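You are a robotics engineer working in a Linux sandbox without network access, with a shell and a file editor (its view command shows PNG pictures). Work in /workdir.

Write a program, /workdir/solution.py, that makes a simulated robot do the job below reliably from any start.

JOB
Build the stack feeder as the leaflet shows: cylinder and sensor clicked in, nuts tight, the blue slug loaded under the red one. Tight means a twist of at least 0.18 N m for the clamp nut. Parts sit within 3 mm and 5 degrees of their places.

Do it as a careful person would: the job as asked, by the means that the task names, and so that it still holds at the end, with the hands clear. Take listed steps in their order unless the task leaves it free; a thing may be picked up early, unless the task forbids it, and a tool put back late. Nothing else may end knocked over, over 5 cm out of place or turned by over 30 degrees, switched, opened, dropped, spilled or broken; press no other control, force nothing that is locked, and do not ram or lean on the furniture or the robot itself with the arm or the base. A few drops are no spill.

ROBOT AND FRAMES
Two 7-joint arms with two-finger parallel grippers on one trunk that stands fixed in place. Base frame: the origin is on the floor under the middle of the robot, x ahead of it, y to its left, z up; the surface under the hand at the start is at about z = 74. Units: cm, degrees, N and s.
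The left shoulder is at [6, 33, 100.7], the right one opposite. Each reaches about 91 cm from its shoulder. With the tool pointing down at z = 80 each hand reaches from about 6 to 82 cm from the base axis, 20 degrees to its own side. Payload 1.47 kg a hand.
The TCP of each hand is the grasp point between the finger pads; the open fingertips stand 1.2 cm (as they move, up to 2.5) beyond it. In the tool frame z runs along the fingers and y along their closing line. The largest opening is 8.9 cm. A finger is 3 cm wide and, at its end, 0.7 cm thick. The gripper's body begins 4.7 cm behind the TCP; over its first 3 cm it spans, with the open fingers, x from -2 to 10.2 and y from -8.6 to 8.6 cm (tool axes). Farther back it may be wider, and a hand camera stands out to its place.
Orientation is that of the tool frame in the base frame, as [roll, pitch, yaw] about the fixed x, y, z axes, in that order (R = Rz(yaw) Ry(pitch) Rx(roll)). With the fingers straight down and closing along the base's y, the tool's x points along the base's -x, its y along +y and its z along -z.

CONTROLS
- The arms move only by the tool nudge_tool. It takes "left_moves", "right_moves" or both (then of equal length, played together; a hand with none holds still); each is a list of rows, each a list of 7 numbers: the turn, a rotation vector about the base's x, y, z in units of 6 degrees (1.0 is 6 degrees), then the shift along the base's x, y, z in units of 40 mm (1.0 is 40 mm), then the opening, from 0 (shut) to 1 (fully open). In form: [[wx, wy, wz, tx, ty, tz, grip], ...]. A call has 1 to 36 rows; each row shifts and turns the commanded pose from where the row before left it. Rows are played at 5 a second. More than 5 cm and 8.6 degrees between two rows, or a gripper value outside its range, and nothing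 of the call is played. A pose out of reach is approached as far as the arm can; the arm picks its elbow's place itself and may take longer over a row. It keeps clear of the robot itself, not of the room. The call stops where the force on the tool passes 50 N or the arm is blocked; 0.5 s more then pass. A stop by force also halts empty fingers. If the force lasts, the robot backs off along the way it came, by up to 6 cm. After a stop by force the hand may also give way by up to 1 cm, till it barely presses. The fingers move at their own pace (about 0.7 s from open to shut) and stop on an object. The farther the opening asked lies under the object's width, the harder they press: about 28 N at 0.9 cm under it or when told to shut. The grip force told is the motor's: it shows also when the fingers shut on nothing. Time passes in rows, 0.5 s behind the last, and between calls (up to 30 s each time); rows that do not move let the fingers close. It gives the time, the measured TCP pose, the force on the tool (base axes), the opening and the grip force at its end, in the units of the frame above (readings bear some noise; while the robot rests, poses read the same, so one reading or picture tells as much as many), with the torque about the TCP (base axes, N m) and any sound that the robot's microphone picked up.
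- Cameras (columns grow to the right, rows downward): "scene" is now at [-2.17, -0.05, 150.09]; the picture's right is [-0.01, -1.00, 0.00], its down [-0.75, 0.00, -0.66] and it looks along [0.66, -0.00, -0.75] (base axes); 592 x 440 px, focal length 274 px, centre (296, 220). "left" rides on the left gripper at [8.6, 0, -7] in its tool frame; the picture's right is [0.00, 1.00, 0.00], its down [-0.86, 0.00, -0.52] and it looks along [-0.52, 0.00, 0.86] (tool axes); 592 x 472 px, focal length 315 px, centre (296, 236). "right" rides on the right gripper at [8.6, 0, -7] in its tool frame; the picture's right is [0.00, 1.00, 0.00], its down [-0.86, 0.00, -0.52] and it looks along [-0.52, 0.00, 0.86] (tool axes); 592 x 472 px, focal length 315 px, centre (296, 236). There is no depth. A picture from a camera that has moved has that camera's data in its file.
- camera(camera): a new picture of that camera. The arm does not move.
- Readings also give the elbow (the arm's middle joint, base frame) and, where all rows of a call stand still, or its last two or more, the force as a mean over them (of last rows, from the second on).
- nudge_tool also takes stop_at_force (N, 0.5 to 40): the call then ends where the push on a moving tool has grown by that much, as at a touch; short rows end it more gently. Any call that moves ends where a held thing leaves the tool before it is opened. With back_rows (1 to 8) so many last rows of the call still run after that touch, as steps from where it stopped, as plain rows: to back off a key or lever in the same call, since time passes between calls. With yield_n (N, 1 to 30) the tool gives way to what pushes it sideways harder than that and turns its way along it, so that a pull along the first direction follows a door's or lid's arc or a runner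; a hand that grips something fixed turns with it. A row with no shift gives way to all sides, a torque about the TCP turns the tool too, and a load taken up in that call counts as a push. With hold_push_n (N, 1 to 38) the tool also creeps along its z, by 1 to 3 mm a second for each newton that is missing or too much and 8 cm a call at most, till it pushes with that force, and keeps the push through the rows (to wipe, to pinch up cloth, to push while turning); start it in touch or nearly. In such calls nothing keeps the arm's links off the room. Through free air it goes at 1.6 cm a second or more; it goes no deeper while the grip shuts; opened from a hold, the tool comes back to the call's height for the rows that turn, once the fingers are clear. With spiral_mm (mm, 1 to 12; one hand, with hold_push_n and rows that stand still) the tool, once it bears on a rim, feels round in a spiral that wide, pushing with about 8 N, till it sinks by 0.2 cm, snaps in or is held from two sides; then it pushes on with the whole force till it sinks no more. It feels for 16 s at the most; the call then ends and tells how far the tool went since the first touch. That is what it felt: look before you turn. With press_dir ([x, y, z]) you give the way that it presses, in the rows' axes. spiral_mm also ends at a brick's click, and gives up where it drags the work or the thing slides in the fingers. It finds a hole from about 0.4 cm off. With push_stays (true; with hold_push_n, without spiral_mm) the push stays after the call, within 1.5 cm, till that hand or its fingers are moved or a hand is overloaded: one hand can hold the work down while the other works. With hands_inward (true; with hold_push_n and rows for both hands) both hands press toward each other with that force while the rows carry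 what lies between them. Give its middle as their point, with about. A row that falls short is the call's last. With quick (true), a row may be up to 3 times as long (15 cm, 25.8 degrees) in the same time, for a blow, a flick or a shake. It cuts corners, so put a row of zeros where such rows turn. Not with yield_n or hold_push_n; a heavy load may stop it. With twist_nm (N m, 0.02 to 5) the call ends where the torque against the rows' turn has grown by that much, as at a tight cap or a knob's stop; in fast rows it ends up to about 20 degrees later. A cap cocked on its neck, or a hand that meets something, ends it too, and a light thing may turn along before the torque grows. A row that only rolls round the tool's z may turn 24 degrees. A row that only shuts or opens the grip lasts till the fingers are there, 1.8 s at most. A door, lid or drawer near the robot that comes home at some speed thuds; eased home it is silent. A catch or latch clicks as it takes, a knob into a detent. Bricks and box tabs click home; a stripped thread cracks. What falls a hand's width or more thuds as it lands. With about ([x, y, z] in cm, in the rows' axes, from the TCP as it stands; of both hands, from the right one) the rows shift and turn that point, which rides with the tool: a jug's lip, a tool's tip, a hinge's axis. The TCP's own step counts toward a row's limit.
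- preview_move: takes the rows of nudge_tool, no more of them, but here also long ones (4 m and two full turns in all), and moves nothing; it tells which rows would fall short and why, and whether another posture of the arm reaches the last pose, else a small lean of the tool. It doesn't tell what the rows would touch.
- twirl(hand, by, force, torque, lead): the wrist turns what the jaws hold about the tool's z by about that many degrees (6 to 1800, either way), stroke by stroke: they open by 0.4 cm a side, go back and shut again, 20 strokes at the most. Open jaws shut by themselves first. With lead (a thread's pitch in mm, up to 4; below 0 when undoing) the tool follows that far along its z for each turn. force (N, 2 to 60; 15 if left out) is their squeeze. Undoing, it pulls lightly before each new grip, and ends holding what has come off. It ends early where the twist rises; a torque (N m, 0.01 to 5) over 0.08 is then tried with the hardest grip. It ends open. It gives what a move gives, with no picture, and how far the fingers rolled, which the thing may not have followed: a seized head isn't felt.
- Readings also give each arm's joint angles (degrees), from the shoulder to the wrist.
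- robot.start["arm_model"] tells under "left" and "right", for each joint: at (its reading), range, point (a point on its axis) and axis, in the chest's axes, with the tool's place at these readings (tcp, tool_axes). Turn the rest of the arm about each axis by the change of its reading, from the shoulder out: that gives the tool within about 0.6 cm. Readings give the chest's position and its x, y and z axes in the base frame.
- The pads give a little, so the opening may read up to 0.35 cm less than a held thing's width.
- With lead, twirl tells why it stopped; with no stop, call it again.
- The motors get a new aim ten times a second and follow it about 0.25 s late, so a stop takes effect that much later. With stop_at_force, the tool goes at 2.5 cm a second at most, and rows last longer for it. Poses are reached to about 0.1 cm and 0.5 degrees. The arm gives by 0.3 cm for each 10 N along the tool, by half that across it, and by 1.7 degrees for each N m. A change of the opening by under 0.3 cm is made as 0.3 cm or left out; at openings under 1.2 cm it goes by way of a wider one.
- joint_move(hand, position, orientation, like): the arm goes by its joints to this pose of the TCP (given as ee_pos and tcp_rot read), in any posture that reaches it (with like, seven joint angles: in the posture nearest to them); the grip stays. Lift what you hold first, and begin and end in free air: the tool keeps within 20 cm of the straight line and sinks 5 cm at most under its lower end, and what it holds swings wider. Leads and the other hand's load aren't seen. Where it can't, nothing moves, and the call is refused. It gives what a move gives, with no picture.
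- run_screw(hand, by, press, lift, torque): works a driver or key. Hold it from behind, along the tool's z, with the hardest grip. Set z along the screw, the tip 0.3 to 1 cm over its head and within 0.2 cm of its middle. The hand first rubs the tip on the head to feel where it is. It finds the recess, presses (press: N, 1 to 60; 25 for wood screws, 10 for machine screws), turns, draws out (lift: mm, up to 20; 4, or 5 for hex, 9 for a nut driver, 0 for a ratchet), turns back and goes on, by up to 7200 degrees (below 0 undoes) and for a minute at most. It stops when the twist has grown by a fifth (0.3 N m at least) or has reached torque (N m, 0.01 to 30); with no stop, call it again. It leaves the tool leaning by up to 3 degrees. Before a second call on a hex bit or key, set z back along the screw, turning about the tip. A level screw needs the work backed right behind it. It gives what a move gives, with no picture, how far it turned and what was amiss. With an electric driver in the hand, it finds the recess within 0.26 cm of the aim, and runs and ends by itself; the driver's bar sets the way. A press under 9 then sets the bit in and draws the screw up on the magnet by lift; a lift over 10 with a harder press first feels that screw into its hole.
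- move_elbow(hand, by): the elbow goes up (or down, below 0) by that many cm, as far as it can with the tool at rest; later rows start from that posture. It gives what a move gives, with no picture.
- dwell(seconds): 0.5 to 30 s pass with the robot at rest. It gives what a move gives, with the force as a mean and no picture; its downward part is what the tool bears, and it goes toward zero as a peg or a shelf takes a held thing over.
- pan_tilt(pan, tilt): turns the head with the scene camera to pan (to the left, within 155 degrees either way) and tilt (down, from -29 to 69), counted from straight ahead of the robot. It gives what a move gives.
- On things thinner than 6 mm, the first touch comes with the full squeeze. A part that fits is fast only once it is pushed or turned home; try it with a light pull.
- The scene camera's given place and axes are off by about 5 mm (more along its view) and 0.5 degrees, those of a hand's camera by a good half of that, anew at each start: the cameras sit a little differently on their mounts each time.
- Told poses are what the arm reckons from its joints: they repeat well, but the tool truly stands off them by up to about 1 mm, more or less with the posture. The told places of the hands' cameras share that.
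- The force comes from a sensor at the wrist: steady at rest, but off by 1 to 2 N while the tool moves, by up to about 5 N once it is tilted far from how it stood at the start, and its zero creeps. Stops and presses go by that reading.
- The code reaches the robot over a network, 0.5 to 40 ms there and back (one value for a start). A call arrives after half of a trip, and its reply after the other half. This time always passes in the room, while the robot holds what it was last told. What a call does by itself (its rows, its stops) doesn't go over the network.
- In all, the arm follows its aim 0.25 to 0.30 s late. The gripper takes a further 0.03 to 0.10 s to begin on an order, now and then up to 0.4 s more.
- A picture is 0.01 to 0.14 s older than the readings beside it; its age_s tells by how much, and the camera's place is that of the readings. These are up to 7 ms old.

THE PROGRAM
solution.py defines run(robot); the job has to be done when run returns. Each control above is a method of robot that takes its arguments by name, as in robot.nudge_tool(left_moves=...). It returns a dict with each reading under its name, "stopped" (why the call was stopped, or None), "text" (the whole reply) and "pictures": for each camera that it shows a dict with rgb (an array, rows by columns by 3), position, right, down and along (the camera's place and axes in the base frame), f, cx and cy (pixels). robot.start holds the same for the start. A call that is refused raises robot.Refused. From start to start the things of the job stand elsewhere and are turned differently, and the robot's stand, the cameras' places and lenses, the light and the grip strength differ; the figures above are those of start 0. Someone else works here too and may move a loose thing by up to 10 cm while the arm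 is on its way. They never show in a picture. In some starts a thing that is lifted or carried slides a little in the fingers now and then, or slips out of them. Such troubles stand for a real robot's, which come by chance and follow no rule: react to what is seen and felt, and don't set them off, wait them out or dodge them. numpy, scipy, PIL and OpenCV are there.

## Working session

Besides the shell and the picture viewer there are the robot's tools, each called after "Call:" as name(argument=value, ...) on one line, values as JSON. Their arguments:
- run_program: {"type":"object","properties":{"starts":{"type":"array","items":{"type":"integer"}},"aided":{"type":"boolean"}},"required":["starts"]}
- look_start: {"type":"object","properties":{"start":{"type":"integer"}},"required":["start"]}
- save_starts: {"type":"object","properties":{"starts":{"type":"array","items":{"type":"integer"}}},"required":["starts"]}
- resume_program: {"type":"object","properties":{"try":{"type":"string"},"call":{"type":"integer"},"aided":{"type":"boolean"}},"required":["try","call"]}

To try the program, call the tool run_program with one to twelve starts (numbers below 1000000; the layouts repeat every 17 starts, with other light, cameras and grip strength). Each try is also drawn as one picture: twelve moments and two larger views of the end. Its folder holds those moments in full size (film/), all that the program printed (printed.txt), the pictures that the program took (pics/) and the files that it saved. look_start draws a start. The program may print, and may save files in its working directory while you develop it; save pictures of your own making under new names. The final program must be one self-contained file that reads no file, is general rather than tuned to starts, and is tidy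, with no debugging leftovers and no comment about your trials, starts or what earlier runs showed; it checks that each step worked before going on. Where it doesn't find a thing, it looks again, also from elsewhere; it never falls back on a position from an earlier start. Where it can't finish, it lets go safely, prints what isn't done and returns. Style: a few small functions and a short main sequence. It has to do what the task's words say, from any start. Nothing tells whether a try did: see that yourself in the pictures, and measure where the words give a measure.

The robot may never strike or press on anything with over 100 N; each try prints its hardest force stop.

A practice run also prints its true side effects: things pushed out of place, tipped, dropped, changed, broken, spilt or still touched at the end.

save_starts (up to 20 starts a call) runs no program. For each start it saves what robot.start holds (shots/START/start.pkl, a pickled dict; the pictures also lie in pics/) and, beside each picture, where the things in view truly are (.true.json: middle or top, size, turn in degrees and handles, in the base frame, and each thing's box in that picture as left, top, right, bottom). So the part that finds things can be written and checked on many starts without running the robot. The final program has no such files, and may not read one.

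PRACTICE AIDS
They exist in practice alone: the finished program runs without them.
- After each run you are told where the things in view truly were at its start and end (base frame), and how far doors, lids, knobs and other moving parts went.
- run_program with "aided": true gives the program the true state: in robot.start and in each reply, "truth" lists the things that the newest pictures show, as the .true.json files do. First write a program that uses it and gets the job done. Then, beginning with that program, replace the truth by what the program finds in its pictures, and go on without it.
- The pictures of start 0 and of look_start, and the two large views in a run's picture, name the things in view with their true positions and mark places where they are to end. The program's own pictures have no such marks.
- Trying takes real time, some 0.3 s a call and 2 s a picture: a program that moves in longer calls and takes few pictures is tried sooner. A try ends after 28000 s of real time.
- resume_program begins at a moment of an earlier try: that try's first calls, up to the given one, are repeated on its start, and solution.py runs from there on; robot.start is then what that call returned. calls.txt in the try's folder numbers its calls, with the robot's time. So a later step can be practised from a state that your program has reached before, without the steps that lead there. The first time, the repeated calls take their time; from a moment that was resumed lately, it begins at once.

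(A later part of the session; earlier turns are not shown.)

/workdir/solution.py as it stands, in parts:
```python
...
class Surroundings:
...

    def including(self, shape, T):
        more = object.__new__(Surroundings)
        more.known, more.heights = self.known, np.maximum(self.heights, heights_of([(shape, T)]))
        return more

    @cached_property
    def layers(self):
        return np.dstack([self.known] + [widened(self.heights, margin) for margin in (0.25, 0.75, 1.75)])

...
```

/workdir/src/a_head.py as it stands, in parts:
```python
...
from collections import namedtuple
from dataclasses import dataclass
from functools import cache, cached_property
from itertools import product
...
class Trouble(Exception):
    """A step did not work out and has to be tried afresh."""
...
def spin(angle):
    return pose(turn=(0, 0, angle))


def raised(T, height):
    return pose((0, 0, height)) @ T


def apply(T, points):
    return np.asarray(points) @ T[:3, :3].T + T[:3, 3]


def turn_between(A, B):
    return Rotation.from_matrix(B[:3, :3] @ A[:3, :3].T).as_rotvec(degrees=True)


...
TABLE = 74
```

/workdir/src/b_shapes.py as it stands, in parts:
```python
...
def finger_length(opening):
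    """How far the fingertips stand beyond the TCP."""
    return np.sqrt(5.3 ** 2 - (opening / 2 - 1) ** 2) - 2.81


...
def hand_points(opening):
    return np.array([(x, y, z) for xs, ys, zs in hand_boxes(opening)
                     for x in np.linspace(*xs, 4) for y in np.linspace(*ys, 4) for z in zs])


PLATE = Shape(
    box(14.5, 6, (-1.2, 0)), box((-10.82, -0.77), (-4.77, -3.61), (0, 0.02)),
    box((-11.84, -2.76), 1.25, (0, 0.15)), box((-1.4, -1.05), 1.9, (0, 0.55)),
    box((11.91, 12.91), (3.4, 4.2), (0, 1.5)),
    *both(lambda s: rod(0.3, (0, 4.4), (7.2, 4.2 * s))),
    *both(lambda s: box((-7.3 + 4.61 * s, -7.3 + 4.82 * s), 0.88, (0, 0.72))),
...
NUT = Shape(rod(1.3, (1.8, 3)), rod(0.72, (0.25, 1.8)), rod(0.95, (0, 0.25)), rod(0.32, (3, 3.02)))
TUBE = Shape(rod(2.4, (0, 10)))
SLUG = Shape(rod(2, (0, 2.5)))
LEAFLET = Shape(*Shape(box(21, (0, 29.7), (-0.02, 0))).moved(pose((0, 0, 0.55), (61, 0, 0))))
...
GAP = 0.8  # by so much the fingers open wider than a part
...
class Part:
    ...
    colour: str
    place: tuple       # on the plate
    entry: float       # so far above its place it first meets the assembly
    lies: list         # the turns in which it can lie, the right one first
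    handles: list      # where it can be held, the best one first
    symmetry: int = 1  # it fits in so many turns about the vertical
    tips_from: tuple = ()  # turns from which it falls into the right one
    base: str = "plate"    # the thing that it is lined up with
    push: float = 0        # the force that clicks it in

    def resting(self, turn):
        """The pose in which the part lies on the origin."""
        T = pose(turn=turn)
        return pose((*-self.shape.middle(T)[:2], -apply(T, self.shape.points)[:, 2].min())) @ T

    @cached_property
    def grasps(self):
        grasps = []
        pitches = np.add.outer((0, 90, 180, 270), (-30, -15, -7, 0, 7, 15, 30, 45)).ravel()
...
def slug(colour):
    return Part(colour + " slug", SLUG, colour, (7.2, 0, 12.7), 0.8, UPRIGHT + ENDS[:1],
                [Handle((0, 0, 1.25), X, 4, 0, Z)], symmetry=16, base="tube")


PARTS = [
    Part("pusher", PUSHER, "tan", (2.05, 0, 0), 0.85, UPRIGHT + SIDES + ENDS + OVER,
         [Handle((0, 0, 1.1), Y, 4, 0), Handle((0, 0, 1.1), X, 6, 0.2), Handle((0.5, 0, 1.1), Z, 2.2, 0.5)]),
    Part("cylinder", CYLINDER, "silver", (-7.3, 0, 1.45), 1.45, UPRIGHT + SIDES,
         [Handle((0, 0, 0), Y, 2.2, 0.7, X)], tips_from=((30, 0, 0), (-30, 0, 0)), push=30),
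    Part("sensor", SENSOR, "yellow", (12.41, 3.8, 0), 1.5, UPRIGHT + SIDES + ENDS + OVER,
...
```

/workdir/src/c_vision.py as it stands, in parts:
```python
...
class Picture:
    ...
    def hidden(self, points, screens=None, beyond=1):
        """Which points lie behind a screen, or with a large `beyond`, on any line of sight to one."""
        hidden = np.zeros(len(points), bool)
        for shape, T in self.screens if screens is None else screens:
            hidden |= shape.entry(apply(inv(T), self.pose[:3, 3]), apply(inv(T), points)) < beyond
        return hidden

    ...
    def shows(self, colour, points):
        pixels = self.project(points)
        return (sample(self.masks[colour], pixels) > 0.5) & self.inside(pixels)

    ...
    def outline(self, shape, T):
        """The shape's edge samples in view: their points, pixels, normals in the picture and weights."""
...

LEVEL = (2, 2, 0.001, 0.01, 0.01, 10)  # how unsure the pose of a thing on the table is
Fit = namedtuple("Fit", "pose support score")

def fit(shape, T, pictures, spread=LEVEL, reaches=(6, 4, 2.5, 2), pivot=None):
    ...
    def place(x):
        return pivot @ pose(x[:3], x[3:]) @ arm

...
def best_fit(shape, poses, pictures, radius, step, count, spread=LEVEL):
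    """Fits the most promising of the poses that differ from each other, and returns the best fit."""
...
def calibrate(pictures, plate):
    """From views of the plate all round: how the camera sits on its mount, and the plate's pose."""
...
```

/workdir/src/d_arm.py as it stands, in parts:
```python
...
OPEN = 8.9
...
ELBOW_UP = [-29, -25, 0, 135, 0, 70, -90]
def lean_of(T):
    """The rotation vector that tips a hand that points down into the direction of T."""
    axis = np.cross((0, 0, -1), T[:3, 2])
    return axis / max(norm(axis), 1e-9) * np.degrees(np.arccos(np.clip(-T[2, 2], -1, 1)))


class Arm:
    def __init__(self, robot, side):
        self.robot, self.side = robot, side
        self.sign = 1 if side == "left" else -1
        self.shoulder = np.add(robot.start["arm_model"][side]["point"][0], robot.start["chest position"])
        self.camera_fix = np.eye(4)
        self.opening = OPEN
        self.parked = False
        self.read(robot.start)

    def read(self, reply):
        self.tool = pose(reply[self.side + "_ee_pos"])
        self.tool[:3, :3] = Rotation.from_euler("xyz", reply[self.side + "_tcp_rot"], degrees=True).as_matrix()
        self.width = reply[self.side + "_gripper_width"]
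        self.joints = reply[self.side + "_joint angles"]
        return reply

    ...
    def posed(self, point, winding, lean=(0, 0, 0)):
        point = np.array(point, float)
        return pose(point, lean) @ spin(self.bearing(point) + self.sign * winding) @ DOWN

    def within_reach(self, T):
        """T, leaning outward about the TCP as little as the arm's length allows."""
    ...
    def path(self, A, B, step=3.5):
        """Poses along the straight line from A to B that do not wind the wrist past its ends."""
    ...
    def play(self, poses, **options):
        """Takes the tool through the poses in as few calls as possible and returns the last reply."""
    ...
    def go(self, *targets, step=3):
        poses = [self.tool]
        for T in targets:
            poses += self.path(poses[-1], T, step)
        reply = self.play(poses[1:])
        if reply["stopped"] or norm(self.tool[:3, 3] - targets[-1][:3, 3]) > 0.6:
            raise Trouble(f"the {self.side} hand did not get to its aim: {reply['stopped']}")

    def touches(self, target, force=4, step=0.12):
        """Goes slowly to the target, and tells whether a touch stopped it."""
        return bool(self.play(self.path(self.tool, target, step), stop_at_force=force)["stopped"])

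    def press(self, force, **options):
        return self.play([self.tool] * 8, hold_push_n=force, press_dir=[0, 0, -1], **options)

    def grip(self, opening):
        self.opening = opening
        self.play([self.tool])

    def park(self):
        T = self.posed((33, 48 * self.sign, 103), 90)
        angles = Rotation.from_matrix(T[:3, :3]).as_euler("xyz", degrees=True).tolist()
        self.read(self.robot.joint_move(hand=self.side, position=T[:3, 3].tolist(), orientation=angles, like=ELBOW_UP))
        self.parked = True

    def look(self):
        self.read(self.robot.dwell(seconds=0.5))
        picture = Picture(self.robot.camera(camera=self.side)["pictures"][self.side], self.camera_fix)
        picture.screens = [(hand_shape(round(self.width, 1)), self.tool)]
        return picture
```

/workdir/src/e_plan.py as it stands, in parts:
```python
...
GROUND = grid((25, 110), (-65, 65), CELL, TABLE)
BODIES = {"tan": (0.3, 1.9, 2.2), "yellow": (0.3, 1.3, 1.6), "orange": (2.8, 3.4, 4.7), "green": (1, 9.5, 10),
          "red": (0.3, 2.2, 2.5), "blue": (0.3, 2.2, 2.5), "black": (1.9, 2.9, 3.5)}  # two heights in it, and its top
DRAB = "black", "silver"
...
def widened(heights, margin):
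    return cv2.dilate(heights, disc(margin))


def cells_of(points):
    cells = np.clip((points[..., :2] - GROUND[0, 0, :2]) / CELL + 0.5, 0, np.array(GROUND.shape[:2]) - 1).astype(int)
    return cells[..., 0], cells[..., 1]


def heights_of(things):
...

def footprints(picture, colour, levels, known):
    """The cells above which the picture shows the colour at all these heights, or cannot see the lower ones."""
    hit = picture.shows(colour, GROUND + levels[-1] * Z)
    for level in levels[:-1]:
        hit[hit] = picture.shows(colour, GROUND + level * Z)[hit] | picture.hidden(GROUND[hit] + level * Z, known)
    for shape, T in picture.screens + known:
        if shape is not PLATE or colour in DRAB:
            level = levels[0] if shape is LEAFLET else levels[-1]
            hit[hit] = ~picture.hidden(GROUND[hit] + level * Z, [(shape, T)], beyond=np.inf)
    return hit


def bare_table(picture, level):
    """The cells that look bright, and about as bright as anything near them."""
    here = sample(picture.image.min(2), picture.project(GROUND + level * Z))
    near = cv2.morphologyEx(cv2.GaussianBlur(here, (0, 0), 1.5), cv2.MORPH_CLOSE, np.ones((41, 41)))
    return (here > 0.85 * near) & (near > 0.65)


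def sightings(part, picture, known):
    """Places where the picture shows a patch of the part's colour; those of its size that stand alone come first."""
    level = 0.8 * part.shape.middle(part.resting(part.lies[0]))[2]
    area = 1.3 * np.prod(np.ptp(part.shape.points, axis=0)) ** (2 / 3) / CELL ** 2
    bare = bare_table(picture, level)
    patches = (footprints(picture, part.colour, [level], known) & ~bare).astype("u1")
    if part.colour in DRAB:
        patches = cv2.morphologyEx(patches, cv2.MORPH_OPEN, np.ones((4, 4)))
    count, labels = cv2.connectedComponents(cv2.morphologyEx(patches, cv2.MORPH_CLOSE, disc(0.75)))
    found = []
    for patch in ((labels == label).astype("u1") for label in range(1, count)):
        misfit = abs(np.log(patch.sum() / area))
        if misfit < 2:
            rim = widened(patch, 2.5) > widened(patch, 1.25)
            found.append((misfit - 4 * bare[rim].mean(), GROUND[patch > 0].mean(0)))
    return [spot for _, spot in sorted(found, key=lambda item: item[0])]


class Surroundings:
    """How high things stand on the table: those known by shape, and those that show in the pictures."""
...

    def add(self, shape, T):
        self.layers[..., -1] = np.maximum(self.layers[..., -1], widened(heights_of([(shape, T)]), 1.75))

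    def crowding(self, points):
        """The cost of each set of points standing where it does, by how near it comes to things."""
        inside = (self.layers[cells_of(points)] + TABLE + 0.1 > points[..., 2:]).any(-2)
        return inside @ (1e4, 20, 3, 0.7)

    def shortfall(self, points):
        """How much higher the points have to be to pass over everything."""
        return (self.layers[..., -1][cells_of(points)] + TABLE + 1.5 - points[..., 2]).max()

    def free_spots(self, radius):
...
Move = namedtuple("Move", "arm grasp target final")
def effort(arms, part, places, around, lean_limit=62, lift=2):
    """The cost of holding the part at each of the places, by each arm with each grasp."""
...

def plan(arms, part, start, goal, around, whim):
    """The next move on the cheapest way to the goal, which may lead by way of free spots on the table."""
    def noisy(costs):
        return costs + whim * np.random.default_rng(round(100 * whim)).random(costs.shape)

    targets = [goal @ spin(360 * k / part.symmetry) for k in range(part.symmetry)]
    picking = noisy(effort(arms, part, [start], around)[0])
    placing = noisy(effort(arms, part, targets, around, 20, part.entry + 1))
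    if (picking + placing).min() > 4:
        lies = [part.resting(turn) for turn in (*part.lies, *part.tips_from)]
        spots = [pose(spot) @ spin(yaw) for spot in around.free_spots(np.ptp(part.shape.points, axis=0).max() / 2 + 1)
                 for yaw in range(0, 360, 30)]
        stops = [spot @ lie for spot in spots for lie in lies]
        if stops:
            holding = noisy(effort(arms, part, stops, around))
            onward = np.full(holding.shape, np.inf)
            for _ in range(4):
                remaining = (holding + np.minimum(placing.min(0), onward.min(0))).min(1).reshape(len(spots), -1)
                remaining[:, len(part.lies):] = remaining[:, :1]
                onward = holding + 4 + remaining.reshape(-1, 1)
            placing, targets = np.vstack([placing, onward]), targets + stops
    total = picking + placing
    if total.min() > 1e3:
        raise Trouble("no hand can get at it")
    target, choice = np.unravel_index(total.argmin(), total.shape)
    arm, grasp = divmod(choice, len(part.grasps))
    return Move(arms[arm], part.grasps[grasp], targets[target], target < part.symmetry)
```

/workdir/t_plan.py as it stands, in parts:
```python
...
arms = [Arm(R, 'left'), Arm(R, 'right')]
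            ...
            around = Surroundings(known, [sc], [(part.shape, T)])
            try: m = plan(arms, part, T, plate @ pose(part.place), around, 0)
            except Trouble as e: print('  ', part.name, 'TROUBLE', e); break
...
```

```bash
cd /workdir; python - <<'EOF'
s = open('src/e_plan.py').read()
i = s.index('def footprints'); j = s.index('def bare_table')
s = s[:i] + '''def footprints(picture, colour, levels, known):
    """The cells above which the picture shows the colour at all these heights, apart from known things."""
    hit = np.all([picture.shows(colour, GROUND + level * Z) for level in levels], 0)
    screens = [thing for thing in picture.screens + known if thing[0] is not PLATE or colour in DRAB]
    hit[hit] = ~picture.hidden(GROUND[hit] + levels[0] * Z, screens, beyond=np.inf)
    return hit


''' + s[j:]
s = s.replace('"green": (1, 9.5, 10)', '"green": (1.5, 9.5, 10)').replace('misfit - 4 * bare[rim].mean()', 'misfit - 4 * min(bare[rim].mean(), 0.75)')
s = s.replace('''    return [spot for _, spot in sorted(found, key=lambda item: item[0])]''', '''    return [spot for _, spot in sorted(found, key=lambda item: item[0]) if spot[0] < 92 and abs(spot[1]) < 58]''')
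s = s.replace('''        return (self.layers[..., -1][cells_of(points)] + TABLE + 1.5 - points[..., 2]).max()''', '''        return (np.maximum(self.layers[..., -1][cells_of(points)], 2) + TABLE + 1.5 - points[..., 2]).max()''')
i = s.index('def plan(')
s = s[:i] + '''def plan(arms, part, start, goals, around, setbacks):
    """The next move on the cheapest way to one of the goals, which may lead by way of free spots on the table.

    After setbacks the costs are blurred, so that other moves get their chance.
    """
    def blurred(costs):
        return costs + setbacks * np.random.default_rng(setbacks).random(costs.shape)

    targets = [goal @ spin(360 * k / part.symmetry) for goal in goals for k in range(part.symmetry)]
    finals = len(targets)
    picking = blurred(effort(arms, part, [start], around)[0])
    placing = blurred(effort(arms, part, targets, around, 20, part.entry + 1))
    spots = around.free_spots(np.ptp(part.shape.points, axis=0).max() / 2 + 1)
    if spots and (picking + placing).min() > 4:
        lies = [part.resting(turn) for turn in (*part.lies, *part.tips_from)]
        stops = [pose(spot) @ spin(yaw) @ lie for spot in spots for yaw in range(0, 360, 30) for lie in lies]
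        holding = blurred(effort(arms, part, stops, around))
        onward = np.full(holding.shape, np.inf)
        for _ in range(4):
            remaining = (holding + np.minimum(placing.min(0), onward.min(0))).min(1).reshape(-1, len(lies))
            remaining[:, len(part.lies):] = remaining[:, :1]
            onward = holding + 4 + remaining.reshape(-1, 1)
        placing, targets = np.vstack([placing, onward]), targets + stops
    total = picking + placing
    if total.min() > 1e3:
        raise Trouble("no hand can get at it")
    target, choice = np.unravel_index(total.argmin(), total.shape)
    arm, grasp = divmod(choice, len(part.grasps))
    return Move(arms[arm], part.grasps[grasp], targets[target], target < finals)
'''
open('src/e_plan.py', 'w').write(s)
s = open('t_plan.py').read().replace('plate @ pose(part.place), around, 0)', '[plate @ pose(part.place)], around, 0)')
open('t_plan.py', 'w').write(s)
EOF
cat > src/f_steps.py <<'EOF'


# ---------------------------------------------------------------- looking

CAMERA = 8.65, 0, -7  # where a hand's camera sits


def travel(arm, target, around, load=np.empty((0, 3))):
    """Takes the hand, and the points of its load, over everything on the table to the target."""
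    points = np.vstack([hand_points(round(arm.width, 1)), load])
    ends = arm.tool, target
    height = max(T[2, 3] + around.shortfall(apply(T, points)) for T in [arm.tool] + arm.path(*ends, 1))
    arm.go(*(raised(T, max(0, height - T[2, 3])) for T in ends), target)


def look_from(arm, T, around):
    T = arm.within_reach(T)
    arm.opening = OPEN
    travel(arm, raised(T, max(0, around.shortfall(apply(T, hand_points(OPEN))))), around)
    return arm.look()


def look_at(arm, point, winding, around, height=15):
    return look_from(arm, arm.posed((*point[:2], TABLE + height), winding) @ pose((3, 0, 0)), around)


class Bench:
    """The robot, and what is known of the table: the plate, the leaflet and the parts that are built in."""

    def __init__(self, robot):
        self.robot = robot
        self.arms = [Arm(robot, "left"), Arm(robot, "right")]
        self.scene_fix = np.eye(4)
        self.things = {}
        self.around = None
        self.let_go_at = []

    @property
    def known(self):
        return list(self.things.values())

    def place_of(self, part):
        return self.things["plate"][1] @ pose(part.place)

    def nearest_arm(self, point):
        """The arm nearest to the point, with the other one out of its way."""
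        near, far = sorted(self.arms, key=lambda arm: norm(point - arm.shoulder))
        self.withdraw(far)
        return near

    def withdraw(self, *arms):
        for arm in arms:
            if not arm.parked:
                if self.around:
                    with suppress(Trouble):
                        travel(arm, arm.posed(arm.home, np.clip(arm.winding(arm.tool), 45, 315)), self.around)
                arm.park()

    def overview(self):
        self.withdraw(*self.arms)
        return Picture(self.robot.camera(camera="scene")["pictures"]["scene"], self.scene_fix)

    def scan(self):
        scene = self.overview()
        self.around = Surroundings(self.known, [scene])
        return scene


def calibrate_hand(arm, plate):
    """Looks at the plate from all round, corrects the hand's camera by it and returns the pictures and the plate."""
    pictures = []
    for winding in (20, 120, 220, 320):
        T = arm.posed((*plate[:2, 3], TABLE + 19), winding) @ pose((3, 0, 0))
        T[0, 3] = min(T[0, 3], plate[0, 3])
        arm.go(arm.within_reach(T))
        pictures.append(arm.look())
    arm.park()
    fix, found = calibrate(pictures, best_fit(PLATE, [plate], pictures, 3, 0.2, 1).pose)
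    print("calibrated", arm.side, fix[:3, 3], turn_between(np.eye(4), fix), found.pose[:3, 3], round(found.support, 2))  #D
    if found.support < 0.6:
        raise Trouble("the base plate is not found")
    arm.camera_fix = arm.camera_fix @ fix
    for picture in pictures:
        picture.pose = picture.told @ arm.camera_fix
    return pictures, found.pose


def survey(bench):
    """Finds the plate and the leaflet, and corrects all cameras by the plate."""
    bench.robot.pan_tilt(pan=0, tilt=50)
    scene = bench.overview()
    facing = [spin(angle) for angle in range(-124, -55, 2)]
    plate = best_fit(PLATE, [pose((65, 0, TABLE + 1.2)) @ T for T in facing], [scene], 22, 0.6, 1).pose
    views = []
    for arm in bench.arms:
        pictures, plate = calibrate_hand(arm, plate)
        views += pictures
    plate = fit(PLATE, plate, views).pose
    scene.pose = pose(plate[:3, 3] - best_fit(PLATE, [plate], [scene], 4, 0.3, 1).pose[:3, 3]) @ scene.pose
    bench.scene_fix = inv(scene.told) @ scene.pose
    leaflet = best_fit(LEAFLET, [pose((80, 0, TABLE)) @ T for T in facing], [scene], 25, 0.6, 1).pose
    leaflet = best_fit(LEAFLET, [leaflet], [scene, *views], 3, 0.2, 1).pose
    bench.things = {"plate": (PLATE, plate), "leaflet": (LEAFLET, leaflet)}
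    return True


def coloured(part, T, picture):
    """The share of the part at T that shows its colour."""
    middle = part.shape.middle()
    points = apply(T, middle + 0.7 * (part.shape.points - middle))
    return picture.shows(part.colour, points[None])[0, ~picture.hidden(points)].mean()


def recognise(part, spot, pictures, thorough):
    """The pose of the part near the spot: on the table or, if thorough, also on top of other things."""
    lies = [spin(yaw) @ part.resting(turn) for turn in part.lies for yaw in range(0, 360, 8)]
    tries = [([0], 3, 0.2, LEVEL)] + thorough * [([0], 7, 0.25, LEVEL), ([0.7, 1.3, 2.1, 3.4, 4.8], 5, 0.25, TUMBLED)]
    for heights, radius, step, spread in tries:
        poses = [pose((*spot[:2], TABLE + height)) @ T for height in heights for T in lies]
        found = best_fit(part.shape, poses, pictures, radius, step, 16, spread)
        shares = [coloured(part, found.pose, picture) for picture in pictures]
        print("recognised", part.name, spot, found.pose[:3, 3], turn_between(np.eye(4), found.pose).round(), round(found.support, 2), np.round(shares, 2))  #D
        debug(pictures[-1], [(part.shape, found.pose)], "r")  #D
        if found.support > 0.5 and max(shares) > 0.25:
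            return found.pose


def places_to_look(bench, part, scene, thorough):
    yield from sightings(part, scene, bench.known)[:2]
    yield from bench.let_go_at[-1:]
    if thorough:
        yield bench.place_of(part)[:3, 3]
        yield from bench.let_go_at[-3:-1]
        for point in product((48, 68), (35, 12), (TABLE,)):
            for side in (1, -1):
                view = np.multiply(point, (1, side, 1))
                picture = look_at(bench.nearest_arm(view), view, 60, bench.around, 27)
                yield from sightings(part, picture, bench.known)[:1]


def find(bench, part, thorough):
    """The pose of the loose part; also maps its surroundings."""
    scene = bench.scan()
    for spot in places_to_look(bench, part, scene, thorough):
        arm = bench.nearest_arm(spot)
        pictures = [look_at(arm, spot, winding, bench.around) for winding in (45, 315)]
        for picture in pictures:
            picture.screens += [thing for thing in bench.known if thing[0] is part.shape]
        T = recognise(part, spot, pictures, thorough)
        if T is not None:
            bench.around = Surroundings(bench.known, [scene, *pictures], [(part.shape, T)])
            return T
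    raise Trouble("it is nowhere to be seen")


# ---------------------------------------------------------------- handling

def backed(T, distance):
    return T @ pose((0, 0, -distance))


class Hold:
    """A part in the fingers of an arm."""

    def __init__(self, arm, part, grasp):
        self.arm, self.part, self.grasp = arm, part, grasp
        self.offset = inv(grasp.tool)

    @property
    def pose(self):
        return self.arm.tool @ self.offset

    @property
    def firm(self):
        return self.arm.opening == 0 and -0.5 < self.arm.width - self.grasp.width < 0.3

    def tool_for(self, T):
        return T @ inv(self.offset)

    def height_over(self, T):
        return self.pose[2, 3] - T[2, 3]

    def measure(self):
        """Looks whether the part has slid in the fingers, and returns the picture."""
        picture = self.arm.look()
        if not self.firm:
            raise Trouble("it has slipped out of the fingers")
        pivot = self.arm.tool @ pose(apply(self.offset, self.grasp.middle))
        slides = [pivot @ pose((x, 0, z), (0, pitch, 0)) @ inv(pivot) @ self.pose
                  for x, z, pitch in product((-0.5, 0, 0.5), (0, 0.6), (-12, 0, 12))]
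        steady = fit(self.part.shape, self.pose, [picture], STEADY, pivot=pivot)
        slid = max((fit(self.part.shape, T, [picture], SLID, (10, 6, 4, 2.5, 2), pivot) for T in slides),
                   key=lambda found: found.score)
        for found in (steady, slid):  #D
            change = inv(pivot) @ found.pose @ inv(self.pose) @ pivot  #D
            print("  in hand", change[:3, 3], turn_between(np.eye(4), change).round(1), round(found.support, 2), round(found.score), end="")  #D
        print()  #D
        keep(self, picture)  #D
        found = slid if slid.support > steady.support + 0.1 else steady
        self.offset = inv(self.arm.tool) @ found.pose
        debug(picture, [(self.part.shape, self.pose)])  #D
        picture.screens.append((self.part.shape, self.pose))
        return picture

    def release(self):
        self.arm.grip(self.grasp.width + GAP)
        self.arm.play(self.arm.path(self.arm.tool, backed(self.arm.tool, 3.5), 0.7))


def pick(bench, hold, start):
    arm, part = hold.arm, hold.part
    bench.withdraw(*(other for other in bench.arms if other is not arm))
    arm.opening = hold.grasp.width + GAP
    travel(arm, backed(hold.tool_for(start), 4), bench.around.including(part.shape, start))
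    picture = arm.look()
    found = fit(part.shape, start, [picture], (0.2, 0.2, 0.001, 0.01, 0.01, 2))
    print("  before grasp", (found.pose - start)[:3, 3], turn_between(start, found.pose).round(1), round(found.support, 2))  #D
    debug(picture, [(part.shape, found.pose)])  #D
    if found.support < 0.42:
        raise Trouble("it has been moved")
    target = hold.tool_for(found.pose)
    arm.go(backed(target, 3))
    if arm.touches(target, 5, 0.3):
        raise Trouble("the fingers met something")
    arm.grip(0)
    hold.offset = pose((inv(arm.tool) @ target)[:3, 3] * (1, 0, 1)) @ hold.offset
    print("  gripped", arm.width, (inv(arm.tool) @ target)[:3, 3], turn_between(arm.tool, target).round(1))  #D
    if not hold.firm:
        raise Trouble("the fingers missed it")


def carry(bench, hold, target):
    hold.arm.go(raised(hold.arm.tool, 2), step=0.7)
    travel(hold.arm, hold.tool_for(target), bench.around, apply(hold.offset, hold.part.shape.points[::5]))


def set_down(bench, hold, target):
    carry(bench, hold, raised(target, 1.8))
    hold.measure()
    hold.arm.go(hold.tool_for(raised(target, 0.8)))
    touched = hold.arm.touches(hold.tool_for(raised(target, -0.6)), 2.5, 0.08)
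    print("  set down", touched, (hold.pose - target)[:3, 3])  #D


def line_up(bench, hold, target):
    """Brings the part over its place, as the hand's camera sees both, and returns that place."""
    part = hold.part
    shape, base = bench.things[part.base]
    seat = inv(base) @ target
    carry(bench, hold, raised(target, part.entry + 1.2))
    for _ in range(4):
        picture = hold.measure()
        picture.screens += [thing for name, thing in bench.things.items() if name != part.base]
        found = fit(shape, base, [picture], BUILT_IN, pivot=pose(target[:3, 3]))
        debug(picture, [(shape, found.pose)], "b")  #D
        target = (found.pose if found.support > 0.45 else base) @ seat
        miss = (target - hold.pose)[:3, 3]
        print("  base", (target - base @ seat)[:3, 3], turn_between(base, found.pose).round(2), round(found.support, 2), "miss", miss, turn_between(hold.pose, target).round(1))  #D
        if norm(miss[:2]) < 0.12 and norm(turn_between(hold.pose, target)) < 1 and -miss[2] < part.entry + 0.8:
            break
        hold.arm.go(hold.tool_for(raised(target, part.entry + 0.5)))
    return target


def insert(bench, hold, target):
    """Lowers the part into its place, feeling for the way in where it bears on a rim."""
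    part, arm = hold.part, hold.arm
    for reach in (2, 3, 4):
        target = line_up(bench, hold, target)
        touched = arm.touches(hold.tool_for(raised(target, -part.overtravel)))
        print("  lowered", touched, (hold.pose - target)[:3, 3])  #D
        if part.push or hold.height_over(target) > 0.25:
            arm.press(part.push or 8, spiral_mm=reach)
            print("  pressed", (hold.pose - target)[:3, 3])  #D
        if not hold.firm:
            raise Trouble("it has slipped out of the fingers")
        if hold.height_over(target) < min(0.75 * part.entry, 0.75):
            return target
    raise Trouble("it does not go in")


def tighten(hold, target):
    arm = hold.arm
    arm.grip(hold.grasp.width + GAP)
    arm.go(arm.within_reach(arm.posed(target[:3, 3] + (0, 0, 0.15 + 1.85 + finger_length(2.6)), 180)))
    for _ in range(6):
        reply = arm.read(arm.robot.twirl(hand=arm.side, by=1800, lead=1, torque=0.28))
        print("  twirled", arm.tool[:3, 3] - target[:3, 3], lean_of(arm.tool))  #D
        if "torque asked for" in (reply["stopped"] or ""):
            return
    raise Trouble("it does not get tight")


def check(bench, arm, part, target):
    """Makes sure by a picture that the part sits in its place, and takes it up among the known things."""
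    if part.shape is SLUG:
        T = arm.posed(target[:3, 3] + 15 * Z, 180) @ pose(turn=(0, 14, 0)) @ pose(-np.array(CAMERA))
        picture = look_from(arm, T, bench.around)
        level = raised(target, (2.5 if part.colour == "red" else 0) - part.place[2])
        found = fit(SLUG, level, [picture], (0.1, 0.1, 2, 0.01, 0.01, 0.01))
        print("  in tube", (found.pose - level)[:3, 3], round(found.support, 2), coloured(part, level, picture))  #D
        debug(picture, [(part.shape, found.pose)], "c")  #D
        return
    picture = arm.look()
    picture.screens += [thing for name, thing in bench.things.items() if name != "plate"]
    found = fit(part.shape, target, [picture], (0.2, 0.2, 0.1, 2, 2, 2))
    print("  placed", (found.pose - target)[:3, 3], turn_between(target, found.pose).round(1), round(found.support, 2))  #D
    debug(picture, [(part.shape, found.pose)], "c")  #D
    if found.support < 0.45 or norm((found.pose - target)[:3, 3]) > 0.35 or norm(turn_between(target, found.pose)) > 4:
        raise Trouble("it does not sit in its place")
    bench.things[part.name] = part.shape, target


def move_on(bench, part, setbacks, aside=False):
    """Takes the part one move nearer to its place, or to a free spot; tells whether it is there."""
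    start = find(bench, part, thorough=setbacks > 0)
    goals = [pose(spot) for spot in bench.around.free_spots(4)] if aside else [bench.place_of(part)]
    arm, grasp, target, final = plan(bench.arms, part, start, goals, bench.around, setbacks)
    print("plan", part.name, arm.side, final, grasp.width, "pick lean", lean_of(start @ grasp.tool).round(), arm.winding(start @ grasp.tool).round(), "place lean", lean_of(target @ grasp.tool).round(), arm.winding(target @ grasp.tool).round(), target[:3, 3].round(1), turn_between(np.eye(4), target).round())  #D
    hold = Hold(arm, part, grasp)
    try:
        pick(bench, hold, start)
        if final and not aside:
            target = insert(bench, hold, target)
            if part.shape is NUT:
                tighten(hold, target)
        else:
            set_down(bench, hold, target)
    except Trouble:
        if hold.firm:
            set_down(bench, hold, start)
        raise
    finally:
        bench.let_go_at.append(hold.pose[:3, 3])
        bench.around = bench.around.including(part.shape, hold.pose)
        hold.release()
    if final and not aside:
        check(bench, arm, part, target)
    return final


def persist(step):
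    """Repeats the step, telling it of the setbacks so far, until it reports that it is done."""
    setbacks, reason = 0, "it takes too many moves"
    for _ in range(10):
        try:
            if step(setbacks):
                return
        except Trouble as trouble:
            print("TROUBLE", trouble, COUNT)  #D
            setbacks, reason = setbacks + 1, trouble
    raise Trouble(reason)


def make_room(bench, setbacks):
    """Sets the tall tube aside if it stands where the fingers have to turn the nuts."""
    studs = [bench.place_of(part)[:3, 3] for part in PARTS if part.shape is NUT]
    tube = next(part for part in PARTS if part.shape is TUBE)
    spots = sightings(tube, bench.scan(), bench.known)[:1]
    if any(norm((spot - stud)[:2]) < 10 for spot in spots for stud in studs):
        return move_on(bench, tube, setbacks, aside=True)
    return True


def run(robot):
    bench, remaining = Bench(robot), list(PARTS)
    try:
        persist(lambda setbacks: survey(bench))
        with suppress(Trouble):
            persist(partial(make_room, bench))
        while remaining:
            print("=====", remaining[0].name, COUNT)  #D
            persist(partial(move_on, bench, remaining[0]))
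            remaining.pop(0)
        print("The stack feeder is built.")
    except (Trouble, robot.Refused) as trouble:
        print(f"Not done: {', '.join(part.name for part in remaining)}. With the {remaining[0].name}: {trouble}.")
    with suppress(robot.Refused):
        bench.withdraw(*bench.arms)
EOF
python - <<'EOF'
s = open('/workdir/src/a_head.py').read()
s = s.replace('from dataclasses import', 'from contextlib import suppress\nfrom copy import copy\nfrom dataclasses import').replace('cache, cached_property', 'cache, cached_property, partial')
open('/workdir/src/a_head.py', 'w').write(s)
s = open('/workdir/src/e_plan.py').read()
i = s.index('    def add('); j = s.index('    def crowding')
s = s[:i] + '''    def including(self, shape, T):
        more = copy(self)
        more.layers = np.maximum(self.layers, widened(heights_of([(shape, T)]), 1.75)[..., None] * (0, 0, 0, 1))
        return more

''' + s[j:]
open('/workdir/src/e_plan.py', 'w').write(s)
s = open('/workdir/src/c_vision.py').read()
s = s.replace('''LEVEL = (2, 2, 0.001, 0.01, 0.01, 10)  # how unsure the pose of a thing on the table is
''', '''# How unsure a pose is along and about x, y and z
LEVEL = 2, 2, 0.001, 0.01, 0.01, 10           # of a thing on the table
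TUMBLED = 2, 2, 1, 15, 15, 15                 # of one that lies on others
BUILT_IN = 0.2, 0.2, 0.08, 0.01, 0.01, 0.7    # of one that was measured before
STEADY = 0.001, 0.1, 0.2, 0.01, 0.01, 0.01    # of a held part, in the tool's axes
SLID = 0.3, 0.1, 0.3, 3, 8, 2                 # of one that has slid in the fingers
''')
open('/workdir/src/c_vision.py', 'w').write(s)
s = open('/workdir/src/d_arm.py').read()
s = s.replace('''        self.camera_fix = np.eye(4)
''', '''        self.home = 33, 48 * self.sign, 103
        self.camera_fix = np.eye(4)
''').replace('''        T = self.posed((33, 48 * self.sign, 103), 90)
        angles = Rotation.from_matrix(T[:3, :3]).as_euler("xyz", degrees=True).tolist()
        self.read(self.robot.joint_move(hand=self.side, position=T[:3, 3].tolist(), orientation=angles, like=ELBOW_UP))''', '''        angles = Rotation.from_matrix(self.posed(self.home, 90)[:3, :3]).as_euler("xyz", degrees=True).tolist()
        self.read(self.robot.joint_move(hand=self.side, position=list(self.home), orientation=angles, like=ELBOW_UP))''')
open('/workdir/src/d_arm.py', 'w').write(s)
s = open('/workdir/src/b_shapes.py').read()
s = s.replace('''    push: float = 0        # the force that clicks it in
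''', '''    push: float = 0        # the force that clicks it in
    overtravel: float = 0.4  # by so much it is lowered past its place, to be sure that it bears
''').replace('base="tube")', 'base="tube", overtravel=0)')
open('/workdir/src/b_shapes.py', 'w').write(s)
s = open('/workdir/src/f_steps.py').read()
s = s.replace('''    arm.go(arm.within_reach(arm.posed(target[:3, 3] + (0, 0, 0.15 + 1.85 + finger_length(2.6)), 180)))''', '''    arm.go(arm.within_reach(arm.posed(target[:3, 3] + (2.2 + finger_length(2.6)) * Z, arm.winding(arm.tool))))''')
open('/workdir/src/f_steps.py', 'w').write(s)
EOF
cat > x_dev.py <<'EOF'

import pickle, time, traceback
np.set_printoptions(precision=2, suppress=True, linewidth=200)
COUNT, KEPT, LAST = [0], [], {}
def debug(picture, things, tag=''):
    im = np.clip(picture.image * 200, 0, 255).astype('u1')
    im = cv2.resize(im, None, fx=2, fy=2, interpolation=cv2.INTER_CUBIC)
    for shape, T in things:
        for p in picture.outline(shape, T)[1]: cv2.circle(im, tuple(np.round((p * 2 + .5) * 8).astype(int)), 8, (255, 0, 255), -1, cv2.LINE_AA, 3)
    cv2.imwrite('dbg_%03d%s.jpg' % (COUNT[0], tag), im[..., ::-1])
def keep(hold, picture):
    pickle.dump(dict(shot=LAST['shot'], fix=hold.arm.camera_fix, tool=hold.arm.tool, width=hold.arm.width, part=hold.part.name, offset=hold.offset, grasp=tuple(hold.grasp), truth=LAST.get('truth')), open('hold_%03d.pkl' % COUNT[0], 'wb'))
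class Spy:
    def __init__(self, robot): self.robot = robot; self.start = robot.start; self.Refused = robot.Refused
    def __getattr__(self, name):
        def call(**kw):
            COUNT[0] += 1
            try: r = getattr(self.robot, name)(**kw)
            except self.Refused as e: print('    REFUSED', COUNT, name, e); raise
            if name == 'camera': LAST['shot'] = {k: v for k, v in r['pictures'][kw['camera']].items()}; LAST['truth'] = r.get('truth')
            lines = [l[:230] for l in r['text'].split('\n') if not l.startswith(('left_', 'right_', 't:', 'chest', 'head')) and l.strip()]
            if lines and name != 'camera' and lines not in (['done'], ['ok']):
                print('    [%d t=%s %s %s] %s' % (COUNT[0], r.get('t'), name, {k: v for k, v in kw.items() if k in ('stop_at_force', 'hold_push_n', 'spiral_mm')} or '', ' | '.join(lines)))
            if 'hold_push_n' in kw or name == 'twirl': print('      keys', [k for k in r if not k.startswith(('left_', 'right_', 'chest', 'head'))])
            return r
        return call
main = run
def run(robot):
    try: main(Spy(robot))
    except Exception: print(traceback.format_exc())
EOF
cat src/*.py x_dev.py > solution.py; python -c "
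import ast,sys; ast.parse(open('solution.py').read())"; timeout 500 python t_plan.py 15 > plan.txt; grep -v "lean  0 .*lean  0 .*final" plan.txt | cut -c1-120
```

```text
[('pusher', 176), ('cylinder', 356), ('sensor', 96), ('bridge', 184), ('near nut', 304), ('far nut', 304), ('tube', 408)
005_start18 [69.5   0.16]
  cylinder  left  w2.2 from [82. 23.] lean 27 wind 158 to [50. 27.] tilt 30 lean 40 wind 191  0.4s
  sensor    left  w2.0 from [64. 31.] lean  0 wind 214 to [53. 32.] tilt 90 lean  0 wind 274  0.5s
  sensor    left  w2.0 from [53. 32.] lean 30 wind  95 to [53.  1.] tilt  0 lean 60 wind 123  0.5s
  near nut  right w2.6 from [ 73. -26.] lean  7 wind 228 to [65. -7.] tilt  0 lean  7 wind 182 final 0.3s
  far nut   right w2.6 from [59. 10.] lean  7 wind 197 to [74. -7.] tilt  0 lean  7 wind 179 final 0.3s
006_start17 [64.43  5.22]
  pusher    left  w4.0 from [48. 14.] lean  7 wind 278 to [64.  3.] tilt  0 lean  7 wind 117 final 0.2s
  cylinder  left  w2.2 from [65. 33.] lean 23 wind 179 to [50. 27.] tilt 30 lean 38 wind 129  0.3s
  sensor    right w2.0 from [52. -8.] lean 30 wind 278 to [ 45. -21.] tilt  0 lean 60 wind 104  0.6s
  tube      right w4.8 from [74. -2.] lean  7 wind 186 to [64. -2.] tilt  0 lean  7 wind 185 final 0.4s
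006_start19 [59.44  0.17]
  cylinder  left  w2.2 from [44. 14.] lean 23 wind 251 to [45. 24.] tilt 30 lean 38 wind 221  0.4s
  sensor    left  w2.0 from [38. 22.] lean 30 wind 287 to [40.  4.] tilt  0 lean 60 wind  98  0.5s
006_start20 [64.46 -4.88]
  cylinder  left  w2.2 from [52. 22.] lean 23 wind 194 to [49. -7.] tilt 30 lean 38 wind 194  0.3s
  sensor    left  w2.0 from [55.  4.] lean 30 wind 113 to [48.  5.] tilt  0 lean 60 wind 122  0.6s
006_start21 [59.55  0.3 ]
  cylinder  left  w2.2 from [57. 23.] lean 22 wind 178 to [ 43. -11.] tilt 30 lean 38 wind 171  0.3s
  sensor    left  w2.0 from [47. 19.] lean 30 wind  94 to [48.  3.] tilt  0 lean 60 wind 124  0.5s
006_start22 [64.41  9.98]
  cylinder  left  w2.2 from [63. 34.] lean 22 wind 228 to [48. 20.] tilt 30 lean 38 wind 168  0.4s
  sensor    left  w2.0 from [53. 13.] lean 30 wind 256 to [46. 14.] tilt  0 lean 60 wind 113  0.5s
  blue slug left  w4.0 from [78. 11.] lean  7 wind 177 to [64.  3.] tilt  0 lean  7 wind 185 final 0.4s
006_start23 [64.47  0.16]
  cylinder  left  w2.2 from [68. 25.] lean 23 wind 190 to [51. 28.] tilt 30 lean 38 wind 215  0.4s
  sensor    left  w2.0 from [67. 37.] lean  0 wind 218 to [46. 27.] tilt 90 lean  0 wind 102  0.5s
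  sensor    left  w2.0 from [46. 27.] lean 30 wind 104 to [51.  4.] tilt  0 lean 60 wind 121  0.5s
006_start24 [59.44 10.2 ]
  cylinder  left  w2.2 from [55. 31.] lean 24 wind 201 to [ 64. -26.] tilt 30 lean 38 wind 314  0.2s
  cylinder  right w2.2 from [ 64. -26.] lean  7 wind 277 to [59. 17.] tilt  0 lean  7 wind 133 final 0.2s
  sensor    left  w2.0 from [48. 26.] lean 30 wind  60 to [40.  3.] tilt  0 lean 60 wind 129  0.5s
006_start25 [64.38  0.19]
  cylinder  left  w2.2 from [71. 20.] lean  0 wind 241 to [47. 24.] tilt 90 lean  0 wind 132  0.4s
  cylinder  left  w2.2 from [47. 24.] lean 23 wind 133 to [46. 22.] tilt 30 lean 38 wind 224  0.4s
  sensor    left  w2.0 from [48.  7.] lean 30 wind 162 to [45.  1.] tilt  0 lean 60 wind 127  0.5s
007_start26 [64.53 10.29]
  cylinder  left  w2.2 from [61. 41.] lean 23 wind 160 to [49. 28.] tilt 30 lean 38 wind 128  0.4s
  sensor    left  w2.0 from [45. 17.] lean  0 wind 238 to [48. 31.] tilt 90 lean  0 wind  95  0.5s
  sensor    left  w2.0 from [48. 31.] lean 30 wind  97 to [47.  6.] tilt  0 lean 60 wind 121  0.5s
  far nut   left  w2.6 from [76. -7.] lean 30 wind 159 to [48. 30.] tilt  0 lean 30 wind 169  0.9s
007_start27 [69.47 -4.97]
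  cylinder  left  w2.2 from [75. 24.] lean  0 wind 108 to [55. 26.] tilt 90 lean  0 wind 278  0.4s
  cylinder  left  w2.2 from [55. 26.] lean 23 wind  98 to [52. 17.] tilt 30 lean 38 wind 229  0.4s
  sensor    left  w2.0 from [65. 22.] lean  0 wind 225 to [52. 15.] tilt 90 lean  0 wind 259  0.5s
  sensor    left  w2.0 from [52. 15.] lean 30 wind 257 to [51.  2.] tilt  0 lean 60 wind 123  0.5s
  near nut  left  w2.6 from [70. 14.] lean  7 wind 198 to [ 65. -12.] tilt  0 lean  7 wind 172 final 0.3s
  tube      right w4.8 from [ 80. -33.] lean  7 wind 184 to [ 69. -12.] tilt  0 lean  7 wind 176 final 0.4s
007_start29 [64.55  0.15]
  cylinder  left  w2.2 from [49. 32.] lean 23 wind 198 to [51. 20.] tilt 30 lean 38 wind 224  0.4s
  sensor    left  w2.0 from [63. 37.] lean 30 wind  39 to [53.  3.] tilt  0 lean 60 wind 121  0.5s
  red slug  right w4.0 from [78. -8.] lean 15 wind 186 to [65. -7.] tilt  0 lean 15 wind 181 final 0.4s
007_start31 [64.54 -4.81]
  cylinder  left  w2.2 from [45. 28.] lean 23 wind  97 to [47. 14.] tilt 30 lean 38 wind 233  0.5s
  sensor    left  w2.0 from [57. -0.] lean 30 wind  62 to [46. -3.] tilt  0 lean 60 wind 100  0.5s
007_start32 [59.46  5.14]
  cylinder  left  w2.2 from [55. 37.] lean 23 wind 132 to [45. 11.] tilt 30 lean 38 wind 238  0.5s
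  sensor    left  w2.0 from [40. 18.] lean 30 wind 292 to [42. 11.] tilt  0 lean 60 wind 119  0.5s
007_start33 [69.42 10.17]
  cylinder  left  w2.2 from [60. 44.] lean 23 wind 144 to [51. 29.] tilt 30 lean 38 wind 213  0.3s
  sensor    left  w2.0 from [66. 30.] lean  0 wind 170 to [50. 25.] tilt 90 lean  0 wind 103  0.5s
  sensor    left  w2.0 from [50. 25.] lean 30 wind 105 to [49. 10.] tilt  0 lean 60 wind  86  0.5s
  sensor    right w2.0 from [49. 10.] lean  7 wind 165 to [73. -2.] tilt  0 lean  7 wind 205 final 0.3s
  bridge    right w5.6 from [ 63. -24.] lean  7 wind 216 to [69.  3.] tilt  0 lean  7 wind 210 final 0.3s
  far nut   left  w2.6 from [ 50. -18.] lean  7 wind 199 to [74.  3.] tilt  0 lean  7 wind 181 final 0.3s
  blue slug left  w4.0 from [61. 25.] lean  7 wind 188 to [69.  3.] tilt  0 lean  7 wind 183 final 0.4s
  red slug  left  w4.0 from [55.  7.] lean  7 wind 186 to [69.  3.] tilt  0 lean  7 wind 183 final 0.4s
```

Call:
run_program(starts=[35])

```text
start 35: the program ran to its end; ended at 822 s after 366 calls; force stops 0; side effects: none; picture: runs/011_start35/film.png
truly, at the start (base frame, cm): feed pusher middle [52.9, -11.8, 75.1], turned 1.0 degrees; tube bridge middle [59.5, -30.8, 76.3], turned -8.0 degrees; stack tube middle [75.2, -32.6, 79.0], turned 100.0 degrees; test slug middle [51.3, -23.3, 75.2], turned -136.0 degrees; test slug middle [64.4, -16.6, 75.2], turned 42.0 degrees; feed cylinder middle [83.1, 22.1, 75.3], turned -27.0 degrees; light sensor middle [62.3, 29.9, 74.8], turned -59.0 degrees; clamp nut middle [72.8, -26.1, 75.5], turned -19.0 degrees; clamp nut middle [59.1, 9.9, 75.5], turned 67.0 degrees; camera tray middle [66.5, -54.5, 75.7], turned -90.0 degrees
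truly, at the end (base frame, cm): feed pusher middle [69.5, -1.8, 76.3], turned -90.0 degrees; tube bridge middle [69.6, -7.0, 77.5], turned -90.0 degrees; stack tube middle [75.2, -32.6, 79.0], turned 100.0 degrees; test slug middle [51.3, -23.3, 75.2], turned -136.0 degrees; test slug middle [63.8, -18.0, 75.2], turned 34.0 degrees; feed cylinder middle [69.5, 5.9, 77.2], turned -90.0 degrees; light sensor middle [73.3, -12.2, 77.4], turned -89.0 degrees; clamp nut middle [65.3, -7.0, 80.8], turned 36.0 degrees; clamp nut middle [70.7, -16.3, 75.2], turned -10.0 degrees; camera tray middle [66.5, -54.5, 75.7], turned -90.0 degrees
rn about the tool's z of: [70.0, -310.0]
    [322 t=690.9 nudge_tool ] right joints allow a turn about the tool's z of: [60.0, -320.0]
recognised near nut [ 70.79 -15.9   74.  ] [ 70.43 -17.73  74.93] [-50.  67.  61.] 0.66 [1. 1.]
TROUBLE no hand can get at it [324]
    [325 t=699.4 nudge_tool ] right joints allow a turn about the tool's z of: [120.0, -360.0]
    [328 t=709.9 nudge_tool ] right joints allow a turn about the tool's z of: [330.0, -60.0]
    [331 t=718.8 nudge_tool ] right joints allow a turn about the tool's z of: [70.0, -310.0]
    [332 t=719.9 nudge_tool ] right joints allow a turn about the tool's z of: [60.0, -320.0]
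recognised near nut [ 70.79 -15.9   74.  ] [ 70.41 -17.73  74.93] [-50.  67.  60.] 0.64 [0.99 1.  ]
TROUBLE no hand can get at it [334]
    [335 t=728.6 nudge_tool ] right joints allow a turn about the tool's z of: [120.0, -360.0]
    [338 t=739.3 nudge_tool ] right joints allow a turn about the tool's z of: [330.0, -60.0]
    [341 t=748.1 nudge_tool ] right joints allow a turn about the tool's z of: [70.0, -310.0]
    [342 t=749.3 nudge_tool ] right joints allow a turn about the tool's z of: [60.0, -320.0]
recognised near nut [ 70.79 -15.9   74.  ] [ 70.4  -17.69  74.93] [-50.  67.  60.] 0.66 [1. 1.]
TROUBLE no hand can get at it [344]
    [345 t=757.2 nudge_tool ] right joints allow a turn about the tool's z of: [120.0, -360.0]
    [348 t=767.8 nudge_tool ] right joints allow a turn about the tool's z of: [330.0, -60.0]
    [351 t=777.5 nudge_tool ] right joints allow a turn about the tool's z of: [70.0, -310.0]
    [352 t=779.4 nudge_tool ] right joints allow a turn about the tool's z of: [60.0, -320.0]
recognised near nut [ 70.79 -15.9   74.  ] [ 70.4  -17.7   74.93] [-50.  67.  60.] 0.67 [1. 1.]
TROUBLE no hand can get at it [354]
    [355 t=787.4 nudge_tool ] right joints allow a turn about the tool's z of: [120.0, -360.0]
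    [358 t=797.9 nudge_tool ] right joints allow a turn about the tool's z of: [330.0, -60.0]
    [361 t=806.8 nudge_tool ] right joints allow a turn about the tool's z of: [70.0, -310.0]
    [362 t=808.0 nudge_tool ] right joints allow a turn about the tool's z of: [60.0, -320.0]
recognised near nut [ 70.79 -15.9   74.  ] [ 70.41 -17.71  74.93] [-50.  67.  60.] 0.67 [1. 1.]
TROUBLE no hand can get at it [364]
Not done: near nut, far nut, tube, blue slug, red slug. With the near nut: no hand can get at it.
    [365 t=816.0 nudge_tool ] right joints allow a turn about the tool's z of: [120.0, -360.0]
```

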